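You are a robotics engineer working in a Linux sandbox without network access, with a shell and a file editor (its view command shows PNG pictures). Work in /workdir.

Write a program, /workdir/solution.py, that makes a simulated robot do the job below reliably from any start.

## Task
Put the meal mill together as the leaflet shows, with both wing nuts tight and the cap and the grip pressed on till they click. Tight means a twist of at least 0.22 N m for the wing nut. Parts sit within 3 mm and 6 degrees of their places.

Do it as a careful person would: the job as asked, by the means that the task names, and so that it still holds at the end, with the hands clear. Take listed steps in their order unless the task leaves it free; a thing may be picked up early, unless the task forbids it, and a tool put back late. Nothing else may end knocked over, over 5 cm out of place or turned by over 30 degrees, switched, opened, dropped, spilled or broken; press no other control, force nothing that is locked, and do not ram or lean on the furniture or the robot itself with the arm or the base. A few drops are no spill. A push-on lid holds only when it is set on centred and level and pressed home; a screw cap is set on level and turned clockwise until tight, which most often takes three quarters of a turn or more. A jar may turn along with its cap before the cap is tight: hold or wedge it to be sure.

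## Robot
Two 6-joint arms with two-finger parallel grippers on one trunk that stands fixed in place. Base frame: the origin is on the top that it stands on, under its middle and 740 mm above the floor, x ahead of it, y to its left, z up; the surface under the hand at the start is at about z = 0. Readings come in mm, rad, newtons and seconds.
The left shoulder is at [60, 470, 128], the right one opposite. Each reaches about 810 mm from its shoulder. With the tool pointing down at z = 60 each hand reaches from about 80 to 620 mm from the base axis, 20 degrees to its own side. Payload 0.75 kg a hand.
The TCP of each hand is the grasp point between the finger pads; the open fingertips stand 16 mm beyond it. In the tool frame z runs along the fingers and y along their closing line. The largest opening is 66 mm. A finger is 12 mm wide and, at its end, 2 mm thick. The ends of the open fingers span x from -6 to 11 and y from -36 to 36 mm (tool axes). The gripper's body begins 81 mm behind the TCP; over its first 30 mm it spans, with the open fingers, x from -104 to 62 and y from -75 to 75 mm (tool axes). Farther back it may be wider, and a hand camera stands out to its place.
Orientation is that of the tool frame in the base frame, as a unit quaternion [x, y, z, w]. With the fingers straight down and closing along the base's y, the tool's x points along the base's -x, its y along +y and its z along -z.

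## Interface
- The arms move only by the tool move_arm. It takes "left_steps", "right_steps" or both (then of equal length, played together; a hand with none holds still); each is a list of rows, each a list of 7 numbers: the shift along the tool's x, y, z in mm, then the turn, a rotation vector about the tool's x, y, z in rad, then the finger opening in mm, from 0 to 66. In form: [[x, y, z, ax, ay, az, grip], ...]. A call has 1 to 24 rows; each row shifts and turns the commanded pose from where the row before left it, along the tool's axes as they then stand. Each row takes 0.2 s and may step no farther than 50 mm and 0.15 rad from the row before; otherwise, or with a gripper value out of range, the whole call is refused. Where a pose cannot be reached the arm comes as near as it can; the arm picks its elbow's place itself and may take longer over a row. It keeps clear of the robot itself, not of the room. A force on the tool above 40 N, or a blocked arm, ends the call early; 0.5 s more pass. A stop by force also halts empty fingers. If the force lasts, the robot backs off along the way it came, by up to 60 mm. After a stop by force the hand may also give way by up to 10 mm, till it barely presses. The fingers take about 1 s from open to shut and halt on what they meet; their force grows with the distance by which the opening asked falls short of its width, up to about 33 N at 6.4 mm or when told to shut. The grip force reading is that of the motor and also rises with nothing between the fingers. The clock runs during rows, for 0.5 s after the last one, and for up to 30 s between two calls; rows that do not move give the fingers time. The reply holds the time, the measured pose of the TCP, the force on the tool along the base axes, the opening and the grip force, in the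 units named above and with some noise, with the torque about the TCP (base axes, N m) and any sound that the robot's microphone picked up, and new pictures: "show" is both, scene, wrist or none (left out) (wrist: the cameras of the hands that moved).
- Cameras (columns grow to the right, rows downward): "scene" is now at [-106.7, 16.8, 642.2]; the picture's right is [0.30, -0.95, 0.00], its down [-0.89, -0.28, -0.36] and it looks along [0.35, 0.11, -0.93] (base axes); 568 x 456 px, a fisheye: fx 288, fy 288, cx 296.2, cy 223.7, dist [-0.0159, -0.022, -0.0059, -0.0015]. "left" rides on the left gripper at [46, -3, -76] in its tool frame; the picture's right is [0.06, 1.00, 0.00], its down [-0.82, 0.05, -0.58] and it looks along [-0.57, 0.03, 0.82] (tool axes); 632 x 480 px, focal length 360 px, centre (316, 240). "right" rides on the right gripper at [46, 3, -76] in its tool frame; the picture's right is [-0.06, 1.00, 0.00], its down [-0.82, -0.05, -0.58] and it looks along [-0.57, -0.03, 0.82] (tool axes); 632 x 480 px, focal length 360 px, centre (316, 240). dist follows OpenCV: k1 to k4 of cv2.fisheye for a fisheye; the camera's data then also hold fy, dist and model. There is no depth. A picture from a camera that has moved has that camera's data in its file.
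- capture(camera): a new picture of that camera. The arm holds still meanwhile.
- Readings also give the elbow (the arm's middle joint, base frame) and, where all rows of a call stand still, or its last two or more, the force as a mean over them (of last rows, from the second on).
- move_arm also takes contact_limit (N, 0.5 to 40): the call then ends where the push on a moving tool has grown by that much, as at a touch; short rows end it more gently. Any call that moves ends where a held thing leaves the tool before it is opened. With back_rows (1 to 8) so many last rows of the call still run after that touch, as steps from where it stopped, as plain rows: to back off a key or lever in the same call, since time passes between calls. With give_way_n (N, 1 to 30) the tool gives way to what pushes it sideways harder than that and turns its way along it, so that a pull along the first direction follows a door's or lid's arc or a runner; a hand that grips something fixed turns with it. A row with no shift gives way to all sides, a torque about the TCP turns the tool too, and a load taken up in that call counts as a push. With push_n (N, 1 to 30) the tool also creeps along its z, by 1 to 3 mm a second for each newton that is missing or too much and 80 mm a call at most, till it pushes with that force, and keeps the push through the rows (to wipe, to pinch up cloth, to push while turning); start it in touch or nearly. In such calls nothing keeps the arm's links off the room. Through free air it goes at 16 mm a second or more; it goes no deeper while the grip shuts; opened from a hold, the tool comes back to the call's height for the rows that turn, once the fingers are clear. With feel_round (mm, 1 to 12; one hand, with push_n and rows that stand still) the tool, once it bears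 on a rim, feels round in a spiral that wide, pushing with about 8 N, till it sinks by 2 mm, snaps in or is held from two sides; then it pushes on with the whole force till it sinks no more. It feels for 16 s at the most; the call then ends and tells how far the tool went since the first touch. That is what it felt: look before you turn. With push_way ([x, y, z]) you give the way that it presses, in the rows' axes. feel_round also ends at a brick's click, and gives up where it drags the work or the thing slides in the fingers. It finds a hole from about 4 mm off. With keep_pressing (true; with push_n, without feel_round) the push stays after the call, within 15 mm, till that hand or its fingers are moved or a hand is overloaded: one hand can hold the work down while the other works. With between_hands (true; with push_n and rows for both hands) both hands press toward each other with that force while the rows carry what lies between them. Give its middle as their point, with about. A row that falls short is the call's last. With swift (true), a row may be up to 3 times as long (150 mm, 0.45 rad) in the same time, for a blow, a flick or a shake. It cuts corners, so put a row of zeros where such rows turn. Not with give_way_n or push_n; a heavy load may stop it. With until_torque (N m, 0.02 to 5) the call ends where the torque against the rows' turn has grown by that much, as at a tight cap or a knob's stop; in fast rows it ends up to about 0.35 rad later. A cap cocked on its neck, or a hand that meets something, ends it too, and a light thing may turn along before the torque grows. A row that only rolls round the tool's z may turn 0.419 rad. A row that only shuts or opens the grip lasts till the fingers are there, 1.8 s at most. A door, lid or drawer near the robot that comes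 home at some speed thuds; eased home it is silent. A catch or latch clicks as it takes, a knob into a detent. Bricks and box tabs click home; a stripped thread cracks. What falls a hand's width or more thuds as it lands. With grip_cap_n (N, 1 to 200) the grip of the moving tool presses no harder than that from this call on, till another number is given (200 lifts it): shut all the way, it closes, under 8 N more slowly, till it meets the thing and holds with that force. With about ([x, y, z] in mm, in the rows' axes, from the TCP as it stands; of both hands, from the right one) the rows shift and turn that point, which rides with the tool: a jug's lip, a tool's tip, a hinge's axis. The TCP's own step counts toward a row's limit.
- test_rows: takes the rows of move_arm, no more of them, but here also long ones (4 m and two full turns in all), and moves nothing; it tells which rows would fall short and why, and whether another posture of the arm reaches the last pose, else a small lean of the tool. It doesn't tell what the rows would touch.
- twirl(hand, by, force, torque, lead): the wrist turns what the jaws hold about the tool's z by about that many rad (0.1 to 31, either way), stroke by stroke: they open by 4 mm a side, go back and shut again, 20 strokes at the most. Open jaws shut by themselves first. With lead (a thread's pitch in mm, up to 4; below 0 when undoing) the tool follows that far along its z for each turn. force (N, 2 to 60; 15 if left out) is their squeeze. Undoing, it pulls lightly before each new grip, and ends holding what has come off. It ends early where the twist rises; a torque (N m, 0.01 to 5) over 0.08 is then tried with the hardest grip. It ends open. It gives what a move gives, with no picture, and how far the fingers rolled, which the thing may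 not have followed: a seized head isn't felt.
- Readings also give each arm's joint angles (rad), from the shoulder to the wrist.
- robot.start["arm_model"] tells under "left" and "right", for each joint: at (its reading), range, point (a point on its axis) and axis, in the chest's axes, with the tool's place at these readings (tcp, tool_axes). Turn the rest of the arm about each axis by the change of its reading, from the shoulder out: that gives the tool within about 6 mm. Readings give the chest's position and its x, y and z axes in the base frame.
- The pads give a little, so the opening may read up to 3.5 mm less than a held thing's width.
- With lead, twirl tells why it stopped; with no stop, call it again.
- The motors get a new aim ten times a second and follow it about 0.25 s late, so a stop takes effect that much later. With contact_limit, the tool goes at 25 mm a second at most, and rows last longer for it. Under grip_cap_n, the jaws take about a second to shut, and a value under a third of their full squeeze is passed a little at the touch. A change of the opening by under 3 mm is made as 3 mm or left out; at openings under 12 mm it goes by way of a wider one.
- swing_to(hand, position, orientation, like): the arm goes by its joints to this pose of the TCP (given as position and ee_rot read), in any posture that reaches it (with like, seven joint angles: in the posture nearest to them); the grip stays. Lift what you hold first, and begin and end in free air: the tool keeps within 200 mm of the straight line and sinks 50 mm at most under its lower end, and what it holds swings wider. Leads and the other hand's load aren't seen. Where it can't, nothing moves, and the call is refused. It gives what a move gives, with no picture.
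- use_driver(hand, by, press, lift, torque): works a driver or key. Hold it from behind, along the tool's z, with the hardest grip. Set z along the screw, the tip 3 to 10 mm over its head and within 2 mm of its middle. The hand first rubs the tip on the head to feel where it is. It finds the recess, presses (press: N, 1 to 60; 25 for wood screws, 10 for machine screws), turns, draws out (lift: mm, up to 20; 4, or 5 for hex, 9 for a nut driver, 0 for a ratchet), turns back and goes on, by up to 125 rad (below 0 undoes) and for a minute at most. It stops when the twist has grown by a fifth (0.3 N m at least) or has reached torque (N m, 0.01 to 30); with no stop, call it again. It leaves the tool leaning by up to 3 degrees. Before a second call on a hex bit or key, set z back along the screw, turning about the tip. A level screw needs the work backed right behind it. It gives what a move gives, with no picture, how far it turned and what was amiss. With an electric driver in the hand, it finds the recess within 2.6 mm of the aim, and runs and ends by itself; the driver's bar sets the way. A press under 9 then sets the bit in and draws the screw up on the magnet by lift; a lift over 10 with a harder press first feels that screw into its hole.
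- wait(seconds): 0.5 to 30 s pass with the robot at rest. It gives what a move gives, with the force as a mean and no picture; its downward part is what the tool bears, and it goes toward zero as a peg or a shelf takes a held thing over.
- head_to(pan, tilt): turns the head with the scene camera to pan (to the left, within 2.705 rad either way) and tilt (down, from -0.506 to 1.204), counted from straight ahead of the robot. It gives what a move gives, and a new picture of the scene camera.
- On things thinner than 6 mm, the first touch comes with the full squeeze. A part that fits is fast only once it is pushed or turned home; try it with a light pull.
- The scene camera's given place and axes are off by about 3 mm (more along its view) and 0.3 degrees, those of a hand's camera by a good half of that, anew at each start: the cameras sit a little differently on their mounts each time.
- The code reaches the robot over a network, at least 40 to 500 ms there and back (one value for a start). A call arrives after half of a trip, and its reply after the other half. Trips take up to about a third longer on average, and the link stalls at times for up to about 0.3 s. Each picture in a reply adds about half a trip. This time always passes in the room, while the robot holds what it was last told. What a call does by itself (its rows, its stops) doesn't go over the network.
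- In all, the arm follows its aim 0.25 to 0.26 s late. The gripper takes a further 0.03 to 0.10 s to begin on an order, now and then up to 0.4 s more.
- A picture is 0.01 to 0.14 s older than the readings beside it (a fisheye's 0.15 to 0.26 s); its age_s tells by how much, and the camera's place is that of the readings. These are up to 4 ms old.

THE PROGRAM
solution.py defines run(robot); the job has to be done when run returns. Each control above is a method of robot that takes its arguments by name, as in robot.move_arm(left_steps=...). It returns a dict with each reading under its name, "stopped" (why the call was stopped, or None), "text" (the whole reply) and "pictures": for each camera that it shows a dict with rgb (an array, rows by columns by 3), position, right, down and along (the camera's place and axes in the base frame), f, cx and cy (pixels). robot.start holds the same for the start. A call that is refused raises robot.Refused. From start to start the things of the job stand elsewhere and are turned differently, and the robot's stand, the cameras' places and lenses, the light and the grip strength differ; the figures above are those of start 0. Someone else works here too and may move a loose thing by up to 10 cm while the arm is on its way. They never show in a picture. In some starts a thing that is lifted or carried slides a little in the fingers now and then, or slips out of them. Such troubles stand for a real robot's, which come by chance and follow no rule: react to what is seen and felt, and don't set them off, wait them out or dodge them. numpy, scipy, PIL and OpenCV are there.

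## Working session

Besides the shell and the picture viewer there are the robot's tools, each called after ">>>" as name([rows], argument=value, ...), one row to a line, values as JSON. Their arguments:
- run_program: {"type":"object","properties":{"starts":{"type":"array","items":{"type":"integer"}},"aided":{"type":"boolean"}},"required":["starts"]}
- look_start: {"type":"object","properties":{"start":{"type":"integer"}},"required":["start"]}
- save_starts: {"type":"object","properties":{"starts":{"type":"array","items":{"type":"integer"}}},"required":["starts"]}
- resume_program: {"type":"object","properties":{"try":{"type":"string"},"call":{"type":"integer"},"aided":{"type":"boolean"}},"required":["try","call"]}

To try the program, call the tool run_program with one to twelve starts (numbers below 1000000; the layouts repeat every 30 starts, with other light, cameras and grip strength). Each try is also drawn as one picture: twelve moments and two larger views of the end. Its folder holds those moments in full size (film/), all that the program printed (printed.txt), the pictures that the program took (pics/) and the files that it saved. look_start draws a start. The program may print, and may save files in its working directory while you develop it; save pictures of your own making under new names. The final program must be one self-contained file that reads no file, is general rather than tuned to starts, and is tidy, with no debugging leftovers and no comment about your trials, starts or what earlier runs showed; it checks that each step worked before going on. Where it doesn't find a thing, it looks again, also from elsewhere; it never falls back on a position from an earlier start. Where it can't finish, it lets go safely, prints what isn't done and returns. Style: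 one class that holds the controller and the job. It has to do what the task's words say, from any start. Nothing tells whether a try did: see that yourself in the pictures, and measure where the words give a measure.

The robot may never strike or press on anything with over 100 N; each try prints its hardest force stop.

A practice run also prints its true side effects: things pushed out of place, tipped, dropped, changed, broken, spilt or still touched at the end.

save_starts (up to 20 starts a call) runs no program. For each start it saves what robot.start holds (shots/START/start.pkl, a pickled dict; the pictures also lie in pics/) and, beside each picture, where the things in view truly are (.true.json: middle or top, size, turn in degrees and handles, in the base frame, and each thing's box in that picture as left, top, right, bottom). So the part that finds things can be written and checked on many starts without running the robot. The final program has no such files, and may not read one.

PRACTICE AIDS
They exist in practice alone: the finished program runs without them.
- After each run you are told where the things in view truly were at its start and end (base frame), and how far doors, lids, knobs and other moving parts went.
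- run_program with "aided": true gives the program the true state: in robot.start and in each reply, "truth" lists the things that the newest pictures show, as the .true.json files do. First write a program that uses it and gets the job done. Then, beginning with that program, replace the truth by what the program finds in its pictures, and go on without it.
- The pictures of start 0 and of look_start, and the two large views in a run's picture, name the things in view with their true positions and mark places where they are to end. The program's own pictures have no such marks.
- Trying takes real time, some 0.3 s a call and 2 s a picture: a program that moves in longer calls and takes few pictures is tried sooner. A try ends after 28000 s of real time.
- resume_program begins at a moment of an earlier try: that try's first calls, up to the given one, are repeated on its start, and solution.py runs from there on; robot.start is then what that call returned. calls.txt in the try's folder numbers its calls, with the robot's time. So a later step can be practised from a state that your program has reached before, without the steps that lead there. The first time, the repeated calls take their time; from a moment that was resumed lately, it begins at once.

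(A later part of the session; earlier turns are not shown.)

```bash
cd /workdir; cat src/a_geo.py src/b_models.py
```

```text
"""Puts the meal mill together with two arms, by sight and by touch.

Lengths are in mm and angles in rad. A pose is a 4x4 frame in the robot's base frame.
The parts are known as meshes, which are fitted to the edges in the pictures. The arms
are calibrated on the mill's body, so all planning is done in true poses.
"""
from itertools import product
from types import SimpleNamespace as Record

import cv2
import numpy as np
from numpy import pi, radians
from numpy.linalg import inv, norm
from scipy.optimize import least_squares
from scipy.sparse.csgraph import dijkstra
from scipy.spatial import ConvexHull
from scipy.spatial.transform import Rotation

# ---------------------------------------------------------------------------- frames


def spin(axis, angle):
    """The frame, or stack of frames, turned about axis 0, 1 or 2."""
    angle = np.asarray(angle, float)
    out = np.tile(np.eye(4), angle.shape + (1, 1))
    a, b = (axis + 1) % 3, (axis + 2) % 3
    out[..., a, a] = out[..., b, b] = np.cos(angle)
    out[..., b, a], out[..., a, b] = np.sin(angle), -np.sin(angle)
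    return out


def rx(angle):
    return spin(0, angle)


def ry(angle):
    return spin(1, angle)


def rz(angle):
    return spin(2, angle)


def shift(x=0.0, y=0.0, z=0.0):
    """The frame, or stack of frames, shifted by x, y and z."""
    offset = np.stack(np.broadcast_arrays(x, y, z), -1)
    out = np.tile(np.eye(4), offset.shape[:-1] + (1, 1))
    out[..., :3, 3] = offset
    return out


def nudge(step):
    """The frame for a shift and a rotation vector."""
    out = shift(*step[:3])
    out[:3, :3] = Rotation.from_rotvec(step[3:]).as_matrix()
    return out


def step_of(pose):
    """The shift and the rotation vector of a frame or of a stack of frames."""
    turn = Rotation.from_matrix(pose[..., :3, :3]).as_rotvec()
    return np.concatenate([pose[..., :3, 3], turn], -1)


def placed(pose, points):
    return np.asarray(points, float) @ pose[:3, :3].T + pose[:3, 3]


def unit(vectors):
    return vectors / (norm(vectors, axis=-1, keepdims=True) + 1e-12)


def between(first, last, count):
    """Poses in even steps along the straight way; the last is included, the first is not."""
    step = step_of(inv(first) @ last)
    return np.array([first @ nudge(step * (i + 1) / count) for i in range(count)])


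def pointing(yaw, pitch):
    """The tool's axes with the fingers down, leant towards the heading yaw by pitch."""
    return rz(yaw) @ ry(pi - np.asarray(pitch))


# ------------------------------------------------------------------------------ arms

SIDE = {'left': -1.0, 'right': 1.0}
OTHER = {'left': 'right', 'right': 'left'}
SHOULDER = {hand: np.array([60.0, -470.0 * side, 128.0]) for hand, side in SIDE.items()}
UPPER_ARM, ELBOW_BEND, FOREARM, HAND_LENGTH = 305.88, 0.19595, 300.0, 199.75
JOINT_LOW = np.array([-2.9, -1.7, 0.46, -2.95, 0.3, -2.95])
JOINT_HIGH = np.array([2.9, 1.17, 3.0, 2.95, 2.14, 2.95])
JOINT_FRICTION = np.array([4.0, 9.0, 7.0, 3.0, 3.0, 5.0]) * 1e-3
JOINT_LEVER = np.array([450.0, 450.0, 350.0, 200.0, 200.0, 130.0])
FULL_OPENING = 66.0


def links(hand, joints):
    """The frames of the elbow, the wrist and the tool."""
    side, q = SIDE[hand], np.moveaxis(np.asarray(joints, float), -1, 0)
    elbow = shift(*SHOULDER[hand]) @ rz(side * q[0]) @ ry(q[1] + ELBOW_BEND) @ shift(z=UPPER_ARM)
    wrist = elbow @ ry(q[2] - ELBOW_BEND - pi / 2) @ shift(x=FOREARM)
    tool = wrist @ rx(side * q[3]) @ ry(q[4]) @ rx(side * q[5]) @ ry(pi / 2) @ shift(z=HAND_LENGTH)
    return elbow, wrist, tool


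def forward(hand, joints):
    return links(hand, joints)[2]


def backward(hand, pose):
    """The joints for a tool pose or a stack of them; NaN where it is too far."""
    side = SIDE[hand]
    x, y, z = np.moveaxis(pose[..., :3, 3] - pose[..., :3, 2] * HAND_LENGTH - SHOULDER[hand], -1, 0)
    heading, span = np.arctan2(y, x), np.sqrt(x * x + y * y + z * z)
    with np.errstate(invalid='ignore'):
        inner = np.arccos((UPPER_ARM**2 + span**2 - FOREARM**2) / (2 * UPPER_ARM * span))
        elbow = np.arccos((UPPER_ARM**2 + FOREARM**2 - span**2) / (2 * UPPER_ARM * FOREARM))
    lift, bend = np.arctan2(np.hypot(x, y), z) - inner - ELBOW_BEND, pi - elbow + ELBOW_BEND
    m = ry(pi / 2 - lift - bend) @ rz(-heading) @ pose @ ry(-pi / 2)
    return np.stack([side * heading, lift, bend, side * np.arctan2(m[..., 1, 0], -m[..., 2, 0]),
                     np.arccos(np.clip(m[..., 0, 0], -1, 1)),
                     side * np.arctan2(m[..., 0, 1], m[..., 0, 2])], -1)


def joint_room(joints):
    """How far the joints are from their nearest limit; negative where there is no solution."""
    return np.nan_to_num(np.minimum(joints - JOINT_LOW, JOINT_HIGH - joints).min(-1), nan=-1.0)


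# ---------------------------------------------------------------------------- meshes
# A loft is a stack of closed rings of points, an array of rings by points by 3.


def circle(radius, z, count=24):
    angle = np.arange(count) * 2 * pi / count
    radius *= 1 + (pi / count) ** 2 / 3
    return np.c_[radius * np.cos(angle), radius * np.sin(angle), np.full(count, float(z))]


def square(width, z, count=24):
    ring = circle(1.0, z, count)
    ring[:, :2] *= width / 2 / abs(ring[:, :2]).max(1, keepdims=True)
    return ring


def lathe(*profile, count=24):
    """A turned shape, from (radius, z) pairs or ready rings, going out, up and in again."""
    return np.array([circle(*ring, count) if len(ring) == 2 else ring for ring in profile])


def capped(*rings):
    ends = [np.broadcast_to(ring.mean(0), ring.shape) for ring in (rings[0], rings[-1])]
    return np.array([ends[0], *rings, ends[1]])


def rectangle(x0, x1, y0, y1, z):
    return np.array([(x0, y0, z), (x1, y0, z), (x1, y1, z), (x0, y1, z)], float)


def prism(corners, z0, z1):
    return capped(*(np.c_[corners, np.full(len(corners), float(z))] for z in (z0, z1)))


def box(x0, x1, y0, y1, z0, z1):
    return capped(rectangle(x0, x1, y0, y1, z0), rectangle(x0, x1, y0, y1, z1))


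def mouth(ring, x=0.0, y=0.0):
    """The rim of a hole in an upward face."""
    top = ring + (x, y, 0.01)
    return np.array([top - (0, 0, 0.2), top, np.broadcast_to(top.mean(0), top.shape)])


def both_ways(*lofts):
    return [placed(rz(angle), loft) for loft in lofts for angle in (0, pi)]


def solid(*lofts):
    """The mesh of some lofts: corners, triangles, and edges with their two faces' normals."""
    corners, triangles, edges, normals, start = [], [], [], [], 0
    for loft in lofts:
        index = start + np.arange(loft[..., 0].size).reshape(loft.shape[:2])
        beside, next_point = np.roll(index, -1, 1), np.roll(loft, -1, 1)
        faces = unit(np.cross(next_point[1:] - loft[:-1], loft[1:] - next_point[:-1]))
        triangles += [np.dstack([index[:-1], beside[:-1], beside[1:]]),
                      np.dstack([index[:-1], beside[1:], index[1:]])]
        edges += [np.dstack([index[:-1], index[1:]]), np.dstack([index[1:-1], beside[1:-1]])]
        normals += [np.stack([np.roll(faces, 1, 1), faces], 2), np.stack([faces[:-1], faces[1:]], 2)]
        if np.allclose(loft[0], loft[-1]):
            edges.append(np.c_[index[0], beside[0]])
            normals.append(np.stack([faces[-1], faces[0]], 1))
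        corners.append(loft.reshape(-1, 3))
        start += index.size
    corners = np.concatenate(corners)
    triangles = np.concatenate([t.reshape(-1, 3) for t in triangles])
    edges = np.concatenate([e.reshape(-1, 2) for e in edges])
    normals = np.concatenate([n.reshape(-1, 2, 3) for n in normals])
    a, b, c = corners[triangles.T]
    flatness = (normals[:, 0] * normals[:, 1]).sum(1)
    keep = ((norm(corners[edges[:, 0]] - corners[edges[:, 1]], axis=1) > 1e-6)
            & (flatness < 0.99999) & (norm(normals, axis=2).min(1) > 0.5))
    return Record(corners=corners, triangles=triangles[norm(np.cross(b - a, c - a), axis=1) > 1e-6],
                  edges=edges[keep], normals=normals[keep], sharp=flatness[keep] < 0.8)


def cloud_of(mesh, spacing=4.0):
    """Points spread evenly over a mesh."""
    points = []
    for triangle in mesh.corners[mesh.triangles]:
        count = int(norm(triangle - triangle[[1, 2, 0]], axis=1).max() / spacing) + 1
        u, v = np.array(np.triu_indices(count + 1)) / count
        points.append(np.c_[u, v - u, 1 - v] @ triangle)
    points = np.concatenate(points)
    return points[np.unique(np.round(points / spacing), axis=0, return_index=True)[1]]


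# -------------------------------------------------------------------------- the hand

FINGER = ((-30, -15.2, 18.1, 2.8, 19.6), (16, -1.3, 8.5, -0.4, 1.3))      # z, x from, to, y from, to
FINGER_ROOT = ((-75, -24, 24, 4, 24), (-44, -27, 27, 3, 24), (-30, -18, 19, 2.8, 20))
HAND_BOXES = ((-22, 22, -76, 76, -108, -75), (20, 66, -13, 13, -92, -66), (-105, -25, -28, 28, -138, -91),
              (-33, 33, -32, 32, -235, -81))


def finger_loft(sections, opening, side=1, grow=0.0):
    return capped(*(rectangle(x0 - grow, x1 + grow,
                              *sorted(side * (opening / 2 + y) for y in (y0 - grow, y1 + grow)),
                              z + grow * (z > 0)) for z, x0, x1, y0, y1 in sections))


def fingers(opening, grow=0.0, sections=FINGER_ROOT[:2] + FINGER):
    return [finger_loft(sections, opening, side, grow) for side in (-1, 1)]


def planes_of(lofts):
    """The bounding planes of each loft's convex hull, as one padded array."""
    planes = [np.unique(ConvexHull(loft.reshape(-1, 3)).equations.round(6), axis=0) for loft in lofts]
    return np.array([np.resize(p, (max(map(len, planes)), 4)) for p in planes], np.float32)


HAND_BODY = [box(*size) for size in HAND_BOXES]
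BODY_PLANES = planes_of(HAND_BODY)
FINGER_PLANES = planes_of([finger_loft(FINGER, 0), finger_loft(FINGER_ROOT, 0)])


def gap(points, planes):
    """The least distance, or somewhat less, of any of the points from any of the hulls."""
    if not len(points):
        return np.inf
    flat = planes.reshape(-1, 4)
    return float((flat[:, :3] @ points.T + flat[:, 3:]).reshape(*planes.shape[:2], -1).max(1).min())


def rod_cloud(start, end, radius):
    """Points on a rod of the robot."""
    axis = unit(np.subtract(end, start))
    u = unit(np.cross(axis, (0.3, 0.5, 0.8)))
    ring = circle(radius, 0, int(radius / 2))[:, :2] @ [u, np.cross(axis, u)]
    return (np.linspace(start, end, int(norm(np.subtract(end, start)) / 14) + 2)[:, None] + ring).reshape(-1, 3)


MAST = rod_cloud((-10, 0, 0), (-70, 0, 680), 42)
PEDESTAL = cloud_of(solid(lathe((108, 0), (108, 14), (72, 16), (72, 85), (60, 90), (60, 165), (0, 165))), 9)
```

```bash
cd /workdir; cat src/c_see.py
```

```text
# -------------------------------------------------------------------------- pictures


def project(view, points):
    """The pixels of points that are given in the camera's frame."""
    if view.dist is None:
        return points[..., :2] / points[..., 2:] * view.focal + view.centre
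    angle = np.arctan2(norm(points[..., :2], axis=-1, keepdims=True), points[..., 2:])
    radius = angle * np.polyval([*view.dist[::-1], 1], angle**2)
    return unit(points[..., :2]) * radius * view.focal + view.centre


def pixels_of(view, points):
    return project(view, placed(inv(view.pose), points))


def ground(view, pixels, z=0.0):
    """Where the rays through some pixels meet the level z."""
    flat = (np.asarray(pixels, float) - view.centre) / view.focal
    if view.dist is not None:
        angle = radius = norm(flat, axis=-1, keepdims=True)
        for _ in range(8):
            angle = np.minimum(radius / np.polyval([*view.dist[::-1], 1], angle**2), 1.5)
        flat = unit(flat) * np.tan(angle)
    rays = np.concatenate([flat, np.ones_like(flat[..., :1])], -1) @ view.pose[:3, :3].T
    return view.pose[:3, 3] + rays * (z - view.pose[2, 3]) / np.minimum(rays[..., 2:], -1e-6)


def in_picture(view, pixels, border=4):
    size = np.array(view.image.shape[1::-1])
    return ((pixels >= border) & (pixels < size - border - 1)).all(-1)


def facing(mesh, pose):
    """The triangles that face the camera, of a mesh posed in the camera's frame."""
    triangles = placed(pose, mesh.corners)[mesh.triangles]
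    a, b, c = triangles.transpose(1, 0, 2)
    return triangles[((np.cross(b - a, c - a) * a).sum(1) < 0) & (triangles[..., 2].min(1) > 1)]


def hidden(points, triangles):
    """Which points lie behind any of the triangles, both in the camera's frame."""
    out = np.zeros(len(points), bool)
    if not len(points):
        return out
    spots, flat = points[:, :2] / points[:, 2:], triangles[..., :2] / triangles[..., 2:]
    near = ((flat.max(1) > spots.min(0)) & (flat.min(1) < spots.max(0))).all(1)
    flat, depths = flat[near], triangles[near, :, 2]
    low, high, x, y = flat.min(1), flat.max(1), spots[:, :1], spots[:, 1:]
    i, j = np.nonzero((x > low[:, 0]) & (x < high[:, 0]) & (y > low[:, 1]) & (y < high[:, 1]))
    d = flat[j] - spots[i, None]
    share = d[:, [1, 2, 0], 0] * d[:, [2, 0, 1], 1] - d[:, [1, 2, 0], 1] * d[:, [2, 0, 1], 0]
    share /= share.sum(1, keepdims=True) - 1e-18
    depth = 1 / ((share / depths[j]).sum(1) + 1e-12)
    out[i[(share.min(1) >= 0) & (depth < points[i, 2] - 0.7)]] = True
    return out


def outline(view, mesh, pose, screens=(), spacing=3.0):
    """Points along the edges that a camera sees of a mesh, with their pixels and normals."""
    seen = inv(view.pose) @ pose
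    starts, ends = placed(seen, mesh.corners)[mesh.edges.T]
    front = (mesh.normals @ seen[:3, :3].T * starts[:, None]).sum(2) < 0
    shown = (front[:, 0] != front[:, 1]) | (mesh.sharp & front.all(1))
    edge = np.nonzero(shown & (starts[:, 2] > 5) & (ends[:, 2] > 5))[0]
    lengths = norm(project(view, starts[edge]) - project(view, ends[edge]), axis=1).clip(1e-6, 900)
    marks = np.arange(spacing / 2, lengths.sum(), spacing)
    which = np.searchsorted(lengths.cumsum(), marks)
    edge, share = edge[which], 1 - (lengths.cumsum()[which] - marks) / lengths[which]
    points = starts[edge] + (ends - starts)[edge] * share[:, None]
    keep = np.nonzero(in_picture(view, project(view, points)))[0]
    keep = keep[~hidden(points[keep], np.concatenate([facing(mesh, seen), *screens]))]
    edge, share, points = edge[keep], share[keep], points[keep]
    pixels = project(view, points)
    along = unit(project(view, points + 0.1 * unit(ends - starts)[edge]) - pixels)
    return Record(points=placed(inv(seen), points), pixels=pixels, edge=edge, share=share,
                  normals=along[:, ::-1] * (-1, 1))


def find_edges(view, line, reach):
    """For each point of an outline the likeliest edge across it, and that edge's weight."""
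    steps = np.arange(-reach - 1, reach + 1.01, 0.5)
    across = line.pixels[:, None] + steps[:, None] * line.normals[:, None]
    along = (line.normals[:, ::-1] * (1, -1))[:, None]
    colours = sum(cv2.remap(view.image, (across + k * along).astype(np.float32), None, cv2.INTER_LINEAR,
                            borderMode=cv2.BORDER_REPLICATE) for k in (-1.5, 0, 1.5)) / 3
    slope = 100 * norm(colours[:, 2:] - colours[:, :-2], axis=2) / (colours[:, 1:-1].mean(2) + 40)
    before, here, after, steps = slope[:, :-2], slope[:, 1:-1], slope[:, 2:], steps[2:-2]
    merit = (here >= before) * (here > after) * np.sqrt(here) * np.exp(-0.5 * (steps / (0.6 * reach)) ** 2)
    best = np.arange(len(merit)), merit.argmax(1)
    curve = np.minimum(before[best] - 2 * here[best] + after[best], -1e-6)
    offset = np.clip(steps[best[1]] + 0.25 * (before[best] - after[best]) / curve, -reach, reach)
    weight = np.clip((here[best] - 2.5) / 8, 0, 1) * (merit[best] > 0)
    return line.pixels + offset[:, None] * line.normals, weight


def loose(item, sigma, pivot=None):
    """Lets refine move a thing or a view: sigma holds for the axes of the frame pivot."""
    pivot = shift(*item.pose[:3, 3]) if pivot is None else pivot
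    return Record(item=item, pivot=pivot, rest=inv(pivot) @ item.pose, step=np.zeros(6),
                  sigma=np.maximum(sigma, 1e-6))


def refine(views, things, freedoms, reaches=(6, 4, 3, 2, 2), screens=()):
    """Moves the loose things and views till the things' outlines lie on the pictures' edges.

    Each thing is left with its count of outline points and the share of them that fit.
    """
    prior = np.concatenate([free.sigma for free in freedoms]) ** -2.0
    for reach in reaches:
        matches = []
        for view in views:
            faces = [(t, facing(t.mesh, inv(view.pose) @ t.pose)) for t in (*things, *screens)]
            for thing in things:
                line = outline(view, thing.mesh, thing.pose,
                               [*view.screens, *(f for t, f in faces if t is not thing)])
                if len(line.points):
                    matches.append((view, thing, line, *find_edges(view, line, reach)))
        scale = max(0.5, reach / 4)
        for _ in range(3):
            for thing in things:
                thing.count = thing.hits = 0
            normal, pull = np.diag(prior), prior * np.concatenate([free.step for free in freedoms])
            for view, thing, line, goal, weight in matches:
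                world = placed(thing.pose, line.points)
                miss = ((pixels_of(view, world + np.r_[np.zeros((1, 3)), 0.01 * np.eye(3)][:, None]) - goal)
                        * line.normals).sum(2)
                miss, slope = miss[0], (miss[1:] - miss[0]).T / 0.01
                jacobian = np.zeros((len(miss), len(freedoms), 6))
                for i, free in enumerate(freedoms):
                    if free.item is thing or free.item is view:
                        push = slope @ free.pivot[:3, :3] * (1 if free.item is thing else -1)
                        lever = placed(inv(free.pivot), world) - free.step[:3]
                        jacobian[:, i] = np.c_[push, np.cross(lever, push)]
                jacobian = jacobian.reshape(len(miss), -1)
                trust = weight / (1 + (miss / scale) ** 2) ** 2 / (3 * scale**2)
                normal += jacobian.T @ (jacobian * trust[:, None])
                pull += jacobian.T @ (trust * miss)
                thing.count += len(miss)
                thing.hits += weight[abs(miss) < 0.9].sum()
            for free, change in zip(freedoms, np.linalg.solve(normal, pull).reshape(-1, 6)):
                free.step = free.step - change
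                free.item.pose = free.pivot @ nudge(free.step) @ free.rest
    for thing in things:
        thing.fit = thing.hits / max(thing.count, 20)


def edge_map(image):
    """For each pixel the direction of its edge, as a vector of twice the angle."""
    gx, gy = (cv2.Sobel(image, cv2.CV_32F, *way) / 8 for way in ((1, 0), (0, 1)))
    xx, xy, yy = (gx * gx).sum(2), (gx * gy).sum(2), (gy * gy).sum(2)
    strength = np.clip((100 * np.sqrt(xx + yy) / (image.mean(2) + 40) - 2.5) / 10, 0, 1)
    weight = strength / (np.hypot(xx - yy, 2 * xy) + 1e-6)
    return cv2.GaussianBlur(np.dstack([(xx - yy) * weight, 2 * xy * weight]), (0, 0), 0.8)


def silhouette(view, triangles):
    """The mask that some triangles, in the camera's frame, cover in the picture."""
    mask = np.zeros(view.image.shape[:2], np.uint8)
    for corners in np.round(project(view, triangles).clip(-2000, 2000) * 16).astype(np.int32):
        cv2.fillConvexPoly(mask, corners, 1, shift=4)
    return mask


def best_shift(view, mesh, pose, reach, paint=None, colour=None):
    """The shift in pixels at which a posed mesh matches the picture best, and how well.

    The match counts the edges and, given a map of a colour, how that fills the mesh paint.
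    """
    line = outline(view, mesh, pose, view.screens, spacing=2.0)
    if len(line.pixels) < 12:
        return np.zeros(2), 0.0
    spots = np.round(line.pixels).astype(int)
    low, size = spots.min(0) - 4, np.ptp(spots, axis=0) + 9
    nx, ny = line.normals.T
    pattern = np.zeros((size[1], size[0], 3), np.float32)
    np.add.at(pattern, tuple((spots - low).T[::-1]), np.c_[nx * nx - ny * ny, 2 * nx * ny, 0 * nx] / len(nx))

    def window(layer, grow):
        return cv2.warpAffine(layer, np.c_[np.eye(2), grow - low], tuple(map(int, size + 2 * grow)))

    layers = np.dstack([window(view.edges, reach), window(view.clear if colour is None else colour, reach)])
    if colour is not None:
        mask, clear = window(silhouette(view, facing(paint, inv(view.pose) @ pose)), 0), window(view.clear, 0)
        inside = cv2.erode(mask, np.ones((3, 3))) * clear
        around = (cv2.dilate(mask, np.ones((7, 7))) - mask) * clear
        pattern[..., 2] = inside / (inside.sum() + 1) - around / (around.sum() + 1)
        pattern /= 2
    scores = cv2.matchTemplate(layers, pattern, cv2.TM_CCORR)
    y, x = np.unravel_index(scores.argmax(), scores.shape)
    return np.array([x - reach, y - reach], float), float(scores[y, x])
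```

```bash
cd /workdir; cat src/d_job.py
```

```text
# --------------------------------------------------------------------------- the job

DOWN = np.array([0.0, 0.0, -1.0])


class Assembler:
    """Controls both arms and does the job."""

    def __init__(self, robot):
        self.robot = robot
        self.random = np.random.default_rng(0)
        self.things = []
        self.sightings = []
        self.mill = None
        self.arms = {}
        for hand in SIDE:
            read = reading_pose(robot.start, hand)
            lens = inv(read) @ camera_pose(robot.start['pictures'][hand])
            self.arms[hand] = Record(
                given_lens=lens, lens=lens, offsets=np.zeros(6), mount=np.eye(4), aim=read,
                joints=backward(hand, read), way=np.zeros(6), lag=np.zeros(6), order=FULL_OPENING,
                opening=robot.start[hand + '_opening'], load=None, held=None,
                rest=backward(hand, shift(250, -450 * SIDE[hand], 330) @ pointing(0.3 * SIDE[hand], 0)))

    # ------------------------------------------------------------------------ moving

    def pose_at(self, hand, joints=None):
        """The true pose of the tool at these joint readings, or at the present ones."""
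        arm = self.arms[hand]
        return forward(hand, (arm.joints if joints is None else joints) + arm.offsets) @ arm.mount

    def joints_for(self, hand, pose):
        arm = self.arms[hand]
        return backward(hand, pose @ inv(arm.mount)) - arm.offsets

    def room_for(self, hand, joints):
        """How far the joints are from their limits, and the true elbow from being straight."""
        return np.minimum(joint_room(joints), np.nan_to_num(2.95 - joints[..., 2] * 0, nan=-1))

    def note(self, reply):
        """Takes in the readings of a reply."""
        self.reply = reply
        for hand, arm in self.arms.items():
            self.note_pose(hand, reading_pose(reply, hand))
            arm.opening = reply[hand + '_opening']

    def note_pose(self, hand, read):
        arm = self.arms[hand]
        arm.joints = backward(hand, read)
        if arm.load is not None:
            arm.load.pose = self.pose_at(hand) @ arm.held

    def send(self, hand, aims, **options):
        """Commands a row for each aim. Returns whether all of them were carried out."""
        arm, rows = self.arms[hand], []
        for aim in aims:
            step = step_of(inv(arm.aim) @ aim)
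            count = int(max(norm(step[:3]) / 49, norm(step[3:]) / 0.148)) + 1
            for pose in between(arm.aim, aim, count):
                rows.append([*map(float, step_of(inv(arm.aim) @ pose)), float(arm.order)])
                arm.aim = pose
        for first in range(0, len(rows), 24):
            reply = self.robot.move_arm(**{hand + '_steps': rows[first:first + 24]}, **options)
            self.note(reply)
            if reply['stopped'] or 'as far as the arm can' in reply['text']:
                arm.aim = reading_pose(reply, hand)
                return False
        return True

    def follow(self, hand, path, touching=False, **options):
        """Leads the joints along a path, allowing for their sag and for their friction."""
        arm, aims = self.arms[hand], []
        last, run = arm.joints, np.zeros(6)
        for joints in path:
            change, last = joints - last, joints
            arm.way = np.clip(arm.way + change / 0.002, -1, 1)
            run = np.where(run * change < 0, 0, run) + change
            aims.append(joints + arm.lag + JOINT_FRICTION * arm.way)
        done = self.send(hand, forward(hand, aims), **options)
        if done and not touching:
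            arm.lag = np.clip(arm.lag + 0.8 * (abs(run) > 0.005) * (last - arm.joints), -0.06, 0.06)
        return done

    def straight(self, hand, pose, pace=12.0, **options):
        """Moves the tool along a straight line, by about pace mm a row."""
        start = self.pose_at(hand)
        step = step_of(inv(start) @ pose)
        count = int(max(norm(step[:3]), 200 * norm(step[3:])) / pace) + 1
        path = self.joints_for(hand, between(start, pose, count))
        path = path[np.cumsum(joint_room(path) < -0.08) == 0]
        return len(path) > 0 and self.follow(hand, path, **options) and len(path) == count

    def settle(self, hand, pose, way=DOWN, back=7.0, tolerance=0.7, tries=5):
        """Brings the tool exactly to a pose, with all joints arriving as if it went on along way."""
        goal = self.joints_for(hand, pose)
        before = self.joints_for(hand, shift(*(-back * way)) @ pose)
        if min(joint_room(goal), joint_room(before)) < -0.08:
            return np.inf
        before -= 0.007 * np.where(goal > before, 1, -1)
        for _ in range(tries):
            lead = int(norm((before - self.arms[hand].joints) * JOINT_LEVER) / 15) + 2
            self.follow(hand, [*np.linspace(self.arms[hand].joints, before, lead)[1:], before,
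                               *np.linspace(before, goal, 6)[1:]])
            error = step_of(inv(pose) @ self.pose_at(hand))
            offset = pose[:3, :3] @ error[:3]
            miss = max(norm(np.cross(offset, way)), abs(offset @ way) / 2, norm(error[3:]) * 45)
            if miss < tolerance:
                break
        return miss

    def open_to(self, hand, opening, **options):
        arm = self.arms[hand]
        arm.order = float(np.clip(opening, 0, FULL_OPENING))
        self.send(hand, [arm.aim] * 2, **options)

    def obstacles(self, hand, without=()):
        """Points on all that this hand could hit."""
        other = OTHER[hand]
        arm, tool = self.arms[other], self.pose_at(other)
        elbow, wrist, _ = (frame[:3, 3] for frame in links(other, arm.joints + arm.offsets))
        clouds = [placed(t.pose, t.cloud) for t in self.things
                  if t is not self.arms[hand].load and not any(t is w for w in without)]
        clouds += [MAST, placed(tool, HAND_CLOUD), rod_cloud(elbow, wrist, 36),
                   rod_cloud(SHOULDER[other], elbow, 45), *(PEDESTAL + s * (1, 1, 0) for s in SHOULDER.values())]
        return np.concatenate(clouds).astype(np.float32)

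    def clearance(self, hand, joints, points, opening=None, load=None, floor=0.0):
        """The least gap between the arm, at these joints, and the points, the table or the walls.

        load holds the corners of a box round what the hand carries. Gaps count up to 40 mm.
        """
        arm = self.arms[hand]
        opening = arm.order if opening is None else opening
        elbow, wrist, tool = links(hand, joints + arm.offsets)
        elbow, wrist, tool = elbow[:3, 3], wrist[:3, 3], tool @ arm.mount
        corners = HAND_CORNERS + np.outer(HAND_CORNERS[:, 2] > -60, (0, opening / 2, 0)) * np.sign(HAND_CORNERS)
        corners = placed(tool, corners if load is None else np.r_[corners, load])
        reach = np.r_[corners, [wrist, elbow]]
        gaps = [40.0, corners[:, 2].min() - floor, *(ROOM - abs(reach - self.mill.pose[:3, 3]).max(0))]
        near = points[((points > corners.min(0) - 40) & (points < corners.max(0) + 40)).all(1)]
        near = ((near - tool[:3, 3]) @ tool[:3, :3]).astype(np.float32)
        if load is not None:
            gaps.append(np.maximum(load.min(0) - near, near - load.max(0)).max(1).min(initial=40))
        gaps.append(gap(near[near[:, 2] < -25], BODY_PLANES))
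        near[:, 1] = abs(near[:, 1]) - opening / 2
        gaps.append(gap(near[(abs(near) < (65, 65, 115)).all(1)], FINGER_PLANES))
        for start, end, radius in ((wrist, elbow, 36), (elbow, 0.6 * elbow + 0.4 * SHOULDER[hand], 40)):
            near = points[points[:, 2] > min(start[2], end[2]) - 80] - start
            share = np.clip(near @ (end - start) / norm(end - start) ** 2, 0, 1)
            gaps.append(norm(near - share[:, None] * (end - start), axis=1).min(initial=99) - radius)
        return min(gaps)

    def load_box(self, hand):
        arm = self.arms[hand]
        return None if arm.load is None else box_corners(placed(arm.held, arm.load.cloud))

    def route(self, hand, goal, margin=22.0):
        """Joint positions by which the arm gets to goal without touching anything, or None."""
        arm, points, load = self.arms[hand], self.obstacles(hand), self.load_box(hand)
        ends = np.array([arm.joints, goal])
        end_gaps = np.array([self.clearance(hand, q, points, load=load) for q in ends])
        end_spots = forward(hand, ends)[:, :3, 3]

        def free(joints):
            away = norm(end_spots - forward(hand, joints)[:3, 3], axis=1)
            need = min(margin, (end_gaps - 3 + 0.12 * away).min())
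            return self.clearance(hand, joints, points, load=load) >= need

        nodes = [arm.rest]
        for end in ends:
            pose = self.pose_at(hand, end)
            nodes += [self.joints_for(hand, shift(z=rise) @ pose @ shift(z=-back))
                      for rise, back in ((25, 0), (60, 0), (130, 0), (0, 40), (40, 70))]
            nodes += [end - (0, lift, bend, 0, 0, 0)
                      for lift, bend in ((0.15, 0), (0.35, 0), (0.7, 0), (0.6, -0.4), (0.2, 0.5))]
        for extra in (0, 25, 60):
            mixes = self.random.uniform(size=(extra, 6))
            nodes += list(ends[0] * mixes + ends[1] * (1 - mixes) - (0, 0.4, 0, 0, 0, 0)
                          + self.random.normal(size=(extra, 6)) * 0.35)
            nodes = [q for q in nodes if joint_room(q) > 0 and free(q)]
            graph = np.array([*ends, *nodes])
            lengths = norm((graph[:, None] - graph) * JOINT_LEVER, axis=2) + 30
            tested = set()
            while True:
                total, before = dijkstra(lengths, indices=1, return_predecessors=True)
                if np.isinf(total[0]):
                    break
                chain = [0]
                while chain[-1] != 1:
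                    chain.append(before[chain[-1]])
                for a, b in zip(chain, chain[1:]):
                    if (a, b) not in tested:
                        tested.add((a, b))
                        steps = np.linspace(graph[a], graph[b], int(lengths[a, b] / 20) + 2)[1:-1]
                        if not all(free(q) for q in self.random.permutation(steps)):
                            lengths[a, b] = lengths[b, a] = 0
                            break
                else:
                    return graph[chain]
        return None

    def travel(self, hand, goal, margin=22.0):
        """Takes the arm through free air to the joint position goal."""
        route = self.route(hand, goal, margin)
        if route is None:
            return False
        path = []
        for first, last in zip(route, route[1:]):
            count = int(norm((last - first) * JOINT_LEVER) / 32) + 3
            path += [first + (last - first) * (1 - np.cos(pi * (i + 1) / count)) / 2 for i in range(count)]
        return self.follow(hand, path)

    def park(self, hand):
        arm = self.arms[hand]
        if abs(arm.joints - arm.rest).max() > 0.1:
            self.travel(hand, arm.rest)

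    # ----------------------------------------------------------------------- looking

    def look(self, camera):
        """Takes a picture and gives it its true pose and the mask of the own fingers."""
        picture = self.robot.capture(camera=camera)['pictures'][camera]
        image = cv2.GaussianBlur(picture['rgb'].astype(np.float32), (0, 0), 0.7)
        view = Record(camera=camera, image=image, focal=picture['f'], dist=picture.get('dist'),
                      centre=np.array([picture['cx'], picture['cy']]) - 0.5, pose=camera_pose(picture),
                      screens=[], clear=np.ones(image.shape[:2], np.float32))
        if camera in SIDE:
            arm = self.arms[camera]
            self.note_pose(camera, view.pose @ inv(arm.given_lens))
            view.joints, view.pose = arm.joints, self.pose_at(camera) @ arm.lens
            view.screens = [facing(solid(*fingers(arm.opening, 0.9)), inv(arm.lens))]
            view.clear -= silhouette(view, view.screens[0])
        view.edges = edge_map(image) * view.clear[..., None]
        return view

    def viewpoints(self, hand, target, distances, elevations, rolls=(0,)):
        """The joint positions at which the hand's camera looks at a point."""
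        distance, elevation, heading, roll = np.array(
            list(product(distances, elevations, range(0, 360, 15), rolls)), float).T
        tools = pointing(radians(heading), radians(55 - elevation)) @ rz(radians(roll))
        cameras = tools @ self.arms[hand].lens
        tools[:, :3, 3] = target - cameras[:, :3, 3] - cameras[:, :3, 2] * distance[:, None]
        joints = self.joints_for(hand, tools)
        return joints[joint_room(joints) > 0.05]

    # ------------------------------------------------------------------- calibrating

    def fit_lens(self, hand, views):
        """Finds where the camera truly sits on the hand, from the open fingers in its pictures."""
        arm, steps = self.arms[hand], []
        for view in views:
            seen = Record(**{**vars(view), 'pose': arm.given_lens, 'screens': [], 'edges': edge_map(view.image)})
            tips = Record(mesh=solid(*fingers(FULL_OPENING, 0, FINGER)), pose=np.eye(4))
            offset, _ = best_shift(seen, tips.mesh, tips.pose, 20)
            free = loose(seen, (2, 2, 2, 0.003, 0.003, 0.003), seen.pose)
            free.step[:2] = -offset * 100 / seen.focal
            seen.pose = seen.pose @ nudge(free.step)
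            refine([seen], [tips], [free], (10, 6, 4, 3, 2, 2))
            steps.append(free.step)
        arm.lens = arm.given_lens @ nudge(np.median(steps, axis=0))

    def sight_mill(self, view, reach):
        """Finds the mill in a hand's picture and keeps that for the calibration."""
        centre = placed(self.mill.pose, (0, 0, 70))
        offset, _ = best_shift(view, self.mill.mesh, self.mill.pose, reach, self.mill.mesh, redness(view))
        view.pose = view.pose @ nudge([0, 0, 0, offset[1] / view.focal, -offset[0] / view.focal, 0])
        refine([view], [self.mill], [loose(view, (30, 30, 30, 0.2, 0.2, 0.2), shift(*centre))],
               (14, 10, 7, 5, 3, 2, 2))
        if self.mill.fit > 0.4 and self.mill.count > 300:
            self.sightings.append((view.camera, view.joints, inv(view.pose) @ self.mill.pose))

    def fit_arms(self):
        """Finds the joint offsets, the hands' mounts and the mill's pose that suit all sightings."""
        first, middle = self.mill.pose, shift(z=70)

        def apply(x):
            self.mill.pose = shift(x[0], x[1]) @ first @ rz(x[2] / 300)
            for arm, values in zip(self.arms.values(), x[3:].reshape(2, 12)):
                arm.offsets, arm.mount = values[:6] / 300, nudge(np.r_[values[6:9], values[9:] / 300])

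        def residuals(x):
            apply(x)
            errors = np.array([inv(self.mill.pose @ middle) @ self.pose_at(hand, joints) @ self.arms[hand].lens
                               @ seen @ middle for hand, joints, seen in self.sightings])
            return np.r_[(step_of(errors) * (1, 1, 1, 200, 200, 200)).ravel(), 0.06 * x]

        result = least_squares(residuals, np.zeros(27), loss='soft_l1')
        apply(result.x)
        return result.fun[:-27].reshape(-1, 6)

    def calibrate(self):
        """Shows the mill to each hand's camera from widely different postures."""
        for hand in SIDE:
            arm, views = self.arms[hand], []
            points, choices = self.obstacles(hand), []
            for distance in range(280, 700, 50):
                if len(choices) < 120 or distance < 450:
                    choices += [q for q in self.viewpoints(hand, placed(self.mill.pose, (0, 0, 70)), [distance],
                                                           range(15, 90, 8), (-30, 0, 30))
                                if self.clearance(hand, q, points, floor=225) >= 36]
            choices = np.array(choices)
            chosen = [arm.joints]
            for _ in range(9):
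                spread = norm(choices[:, None] - chosen, axis=2).min(1)
                chosen.append(choices[spread.argmax()])
            chosen = chosen[1:]
            while chosen:
                goal = chosen.pop(int(norm((chosen - arm.joints) * JOINT_LEVER, axis=1).argmin()))
                if self.travel(hand, goal, 35):
                    views.append(self.look(hand))
                    self.sight_mill(views[-1], 60)
            self.fit_lens(hand, views)
            self.park(hand)
        return self.fit_arms()


HAND_CLOUD = cloud_of(solid(*HAND_BODY, *fingers(FULL_OPENING)), 10)
HAND_CORNERS = np.unique(np.concatenate([loft[1:-1].reshape(-1, 3) for loft in (*HAND_BODY, *fingers(1.0))]), axis=0)
ROOM = np.array([900.0, 740.0, 2000.0])


def box_corners(points):
    return np.array(list(product(*zip(points.min(0), points.max(0)))))


def reading_pose(reply, hand):
    pose = shift(*reply[hand + '_position'])
    pose[:3, :3] = Rotation.from_quat(reply[hand + '_ee_rot']).as_matrix()
    return pose


def camera_pose(picture):
    pose = shift(*picture['position'])
    pose[:3, :3] = Rotation.from_matrix(np.c_[picture['right'], picture['down'], picture['along']]).as_matrix()
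    return pose


def redness(view):
    c = view.image + 4
    return ((c[..., 0] > 1.9 * c[..., 1]) & (c[..., 0] > 1.7 * c[..., 2]) & (c[..., 0] > 35)) * view.clear
```

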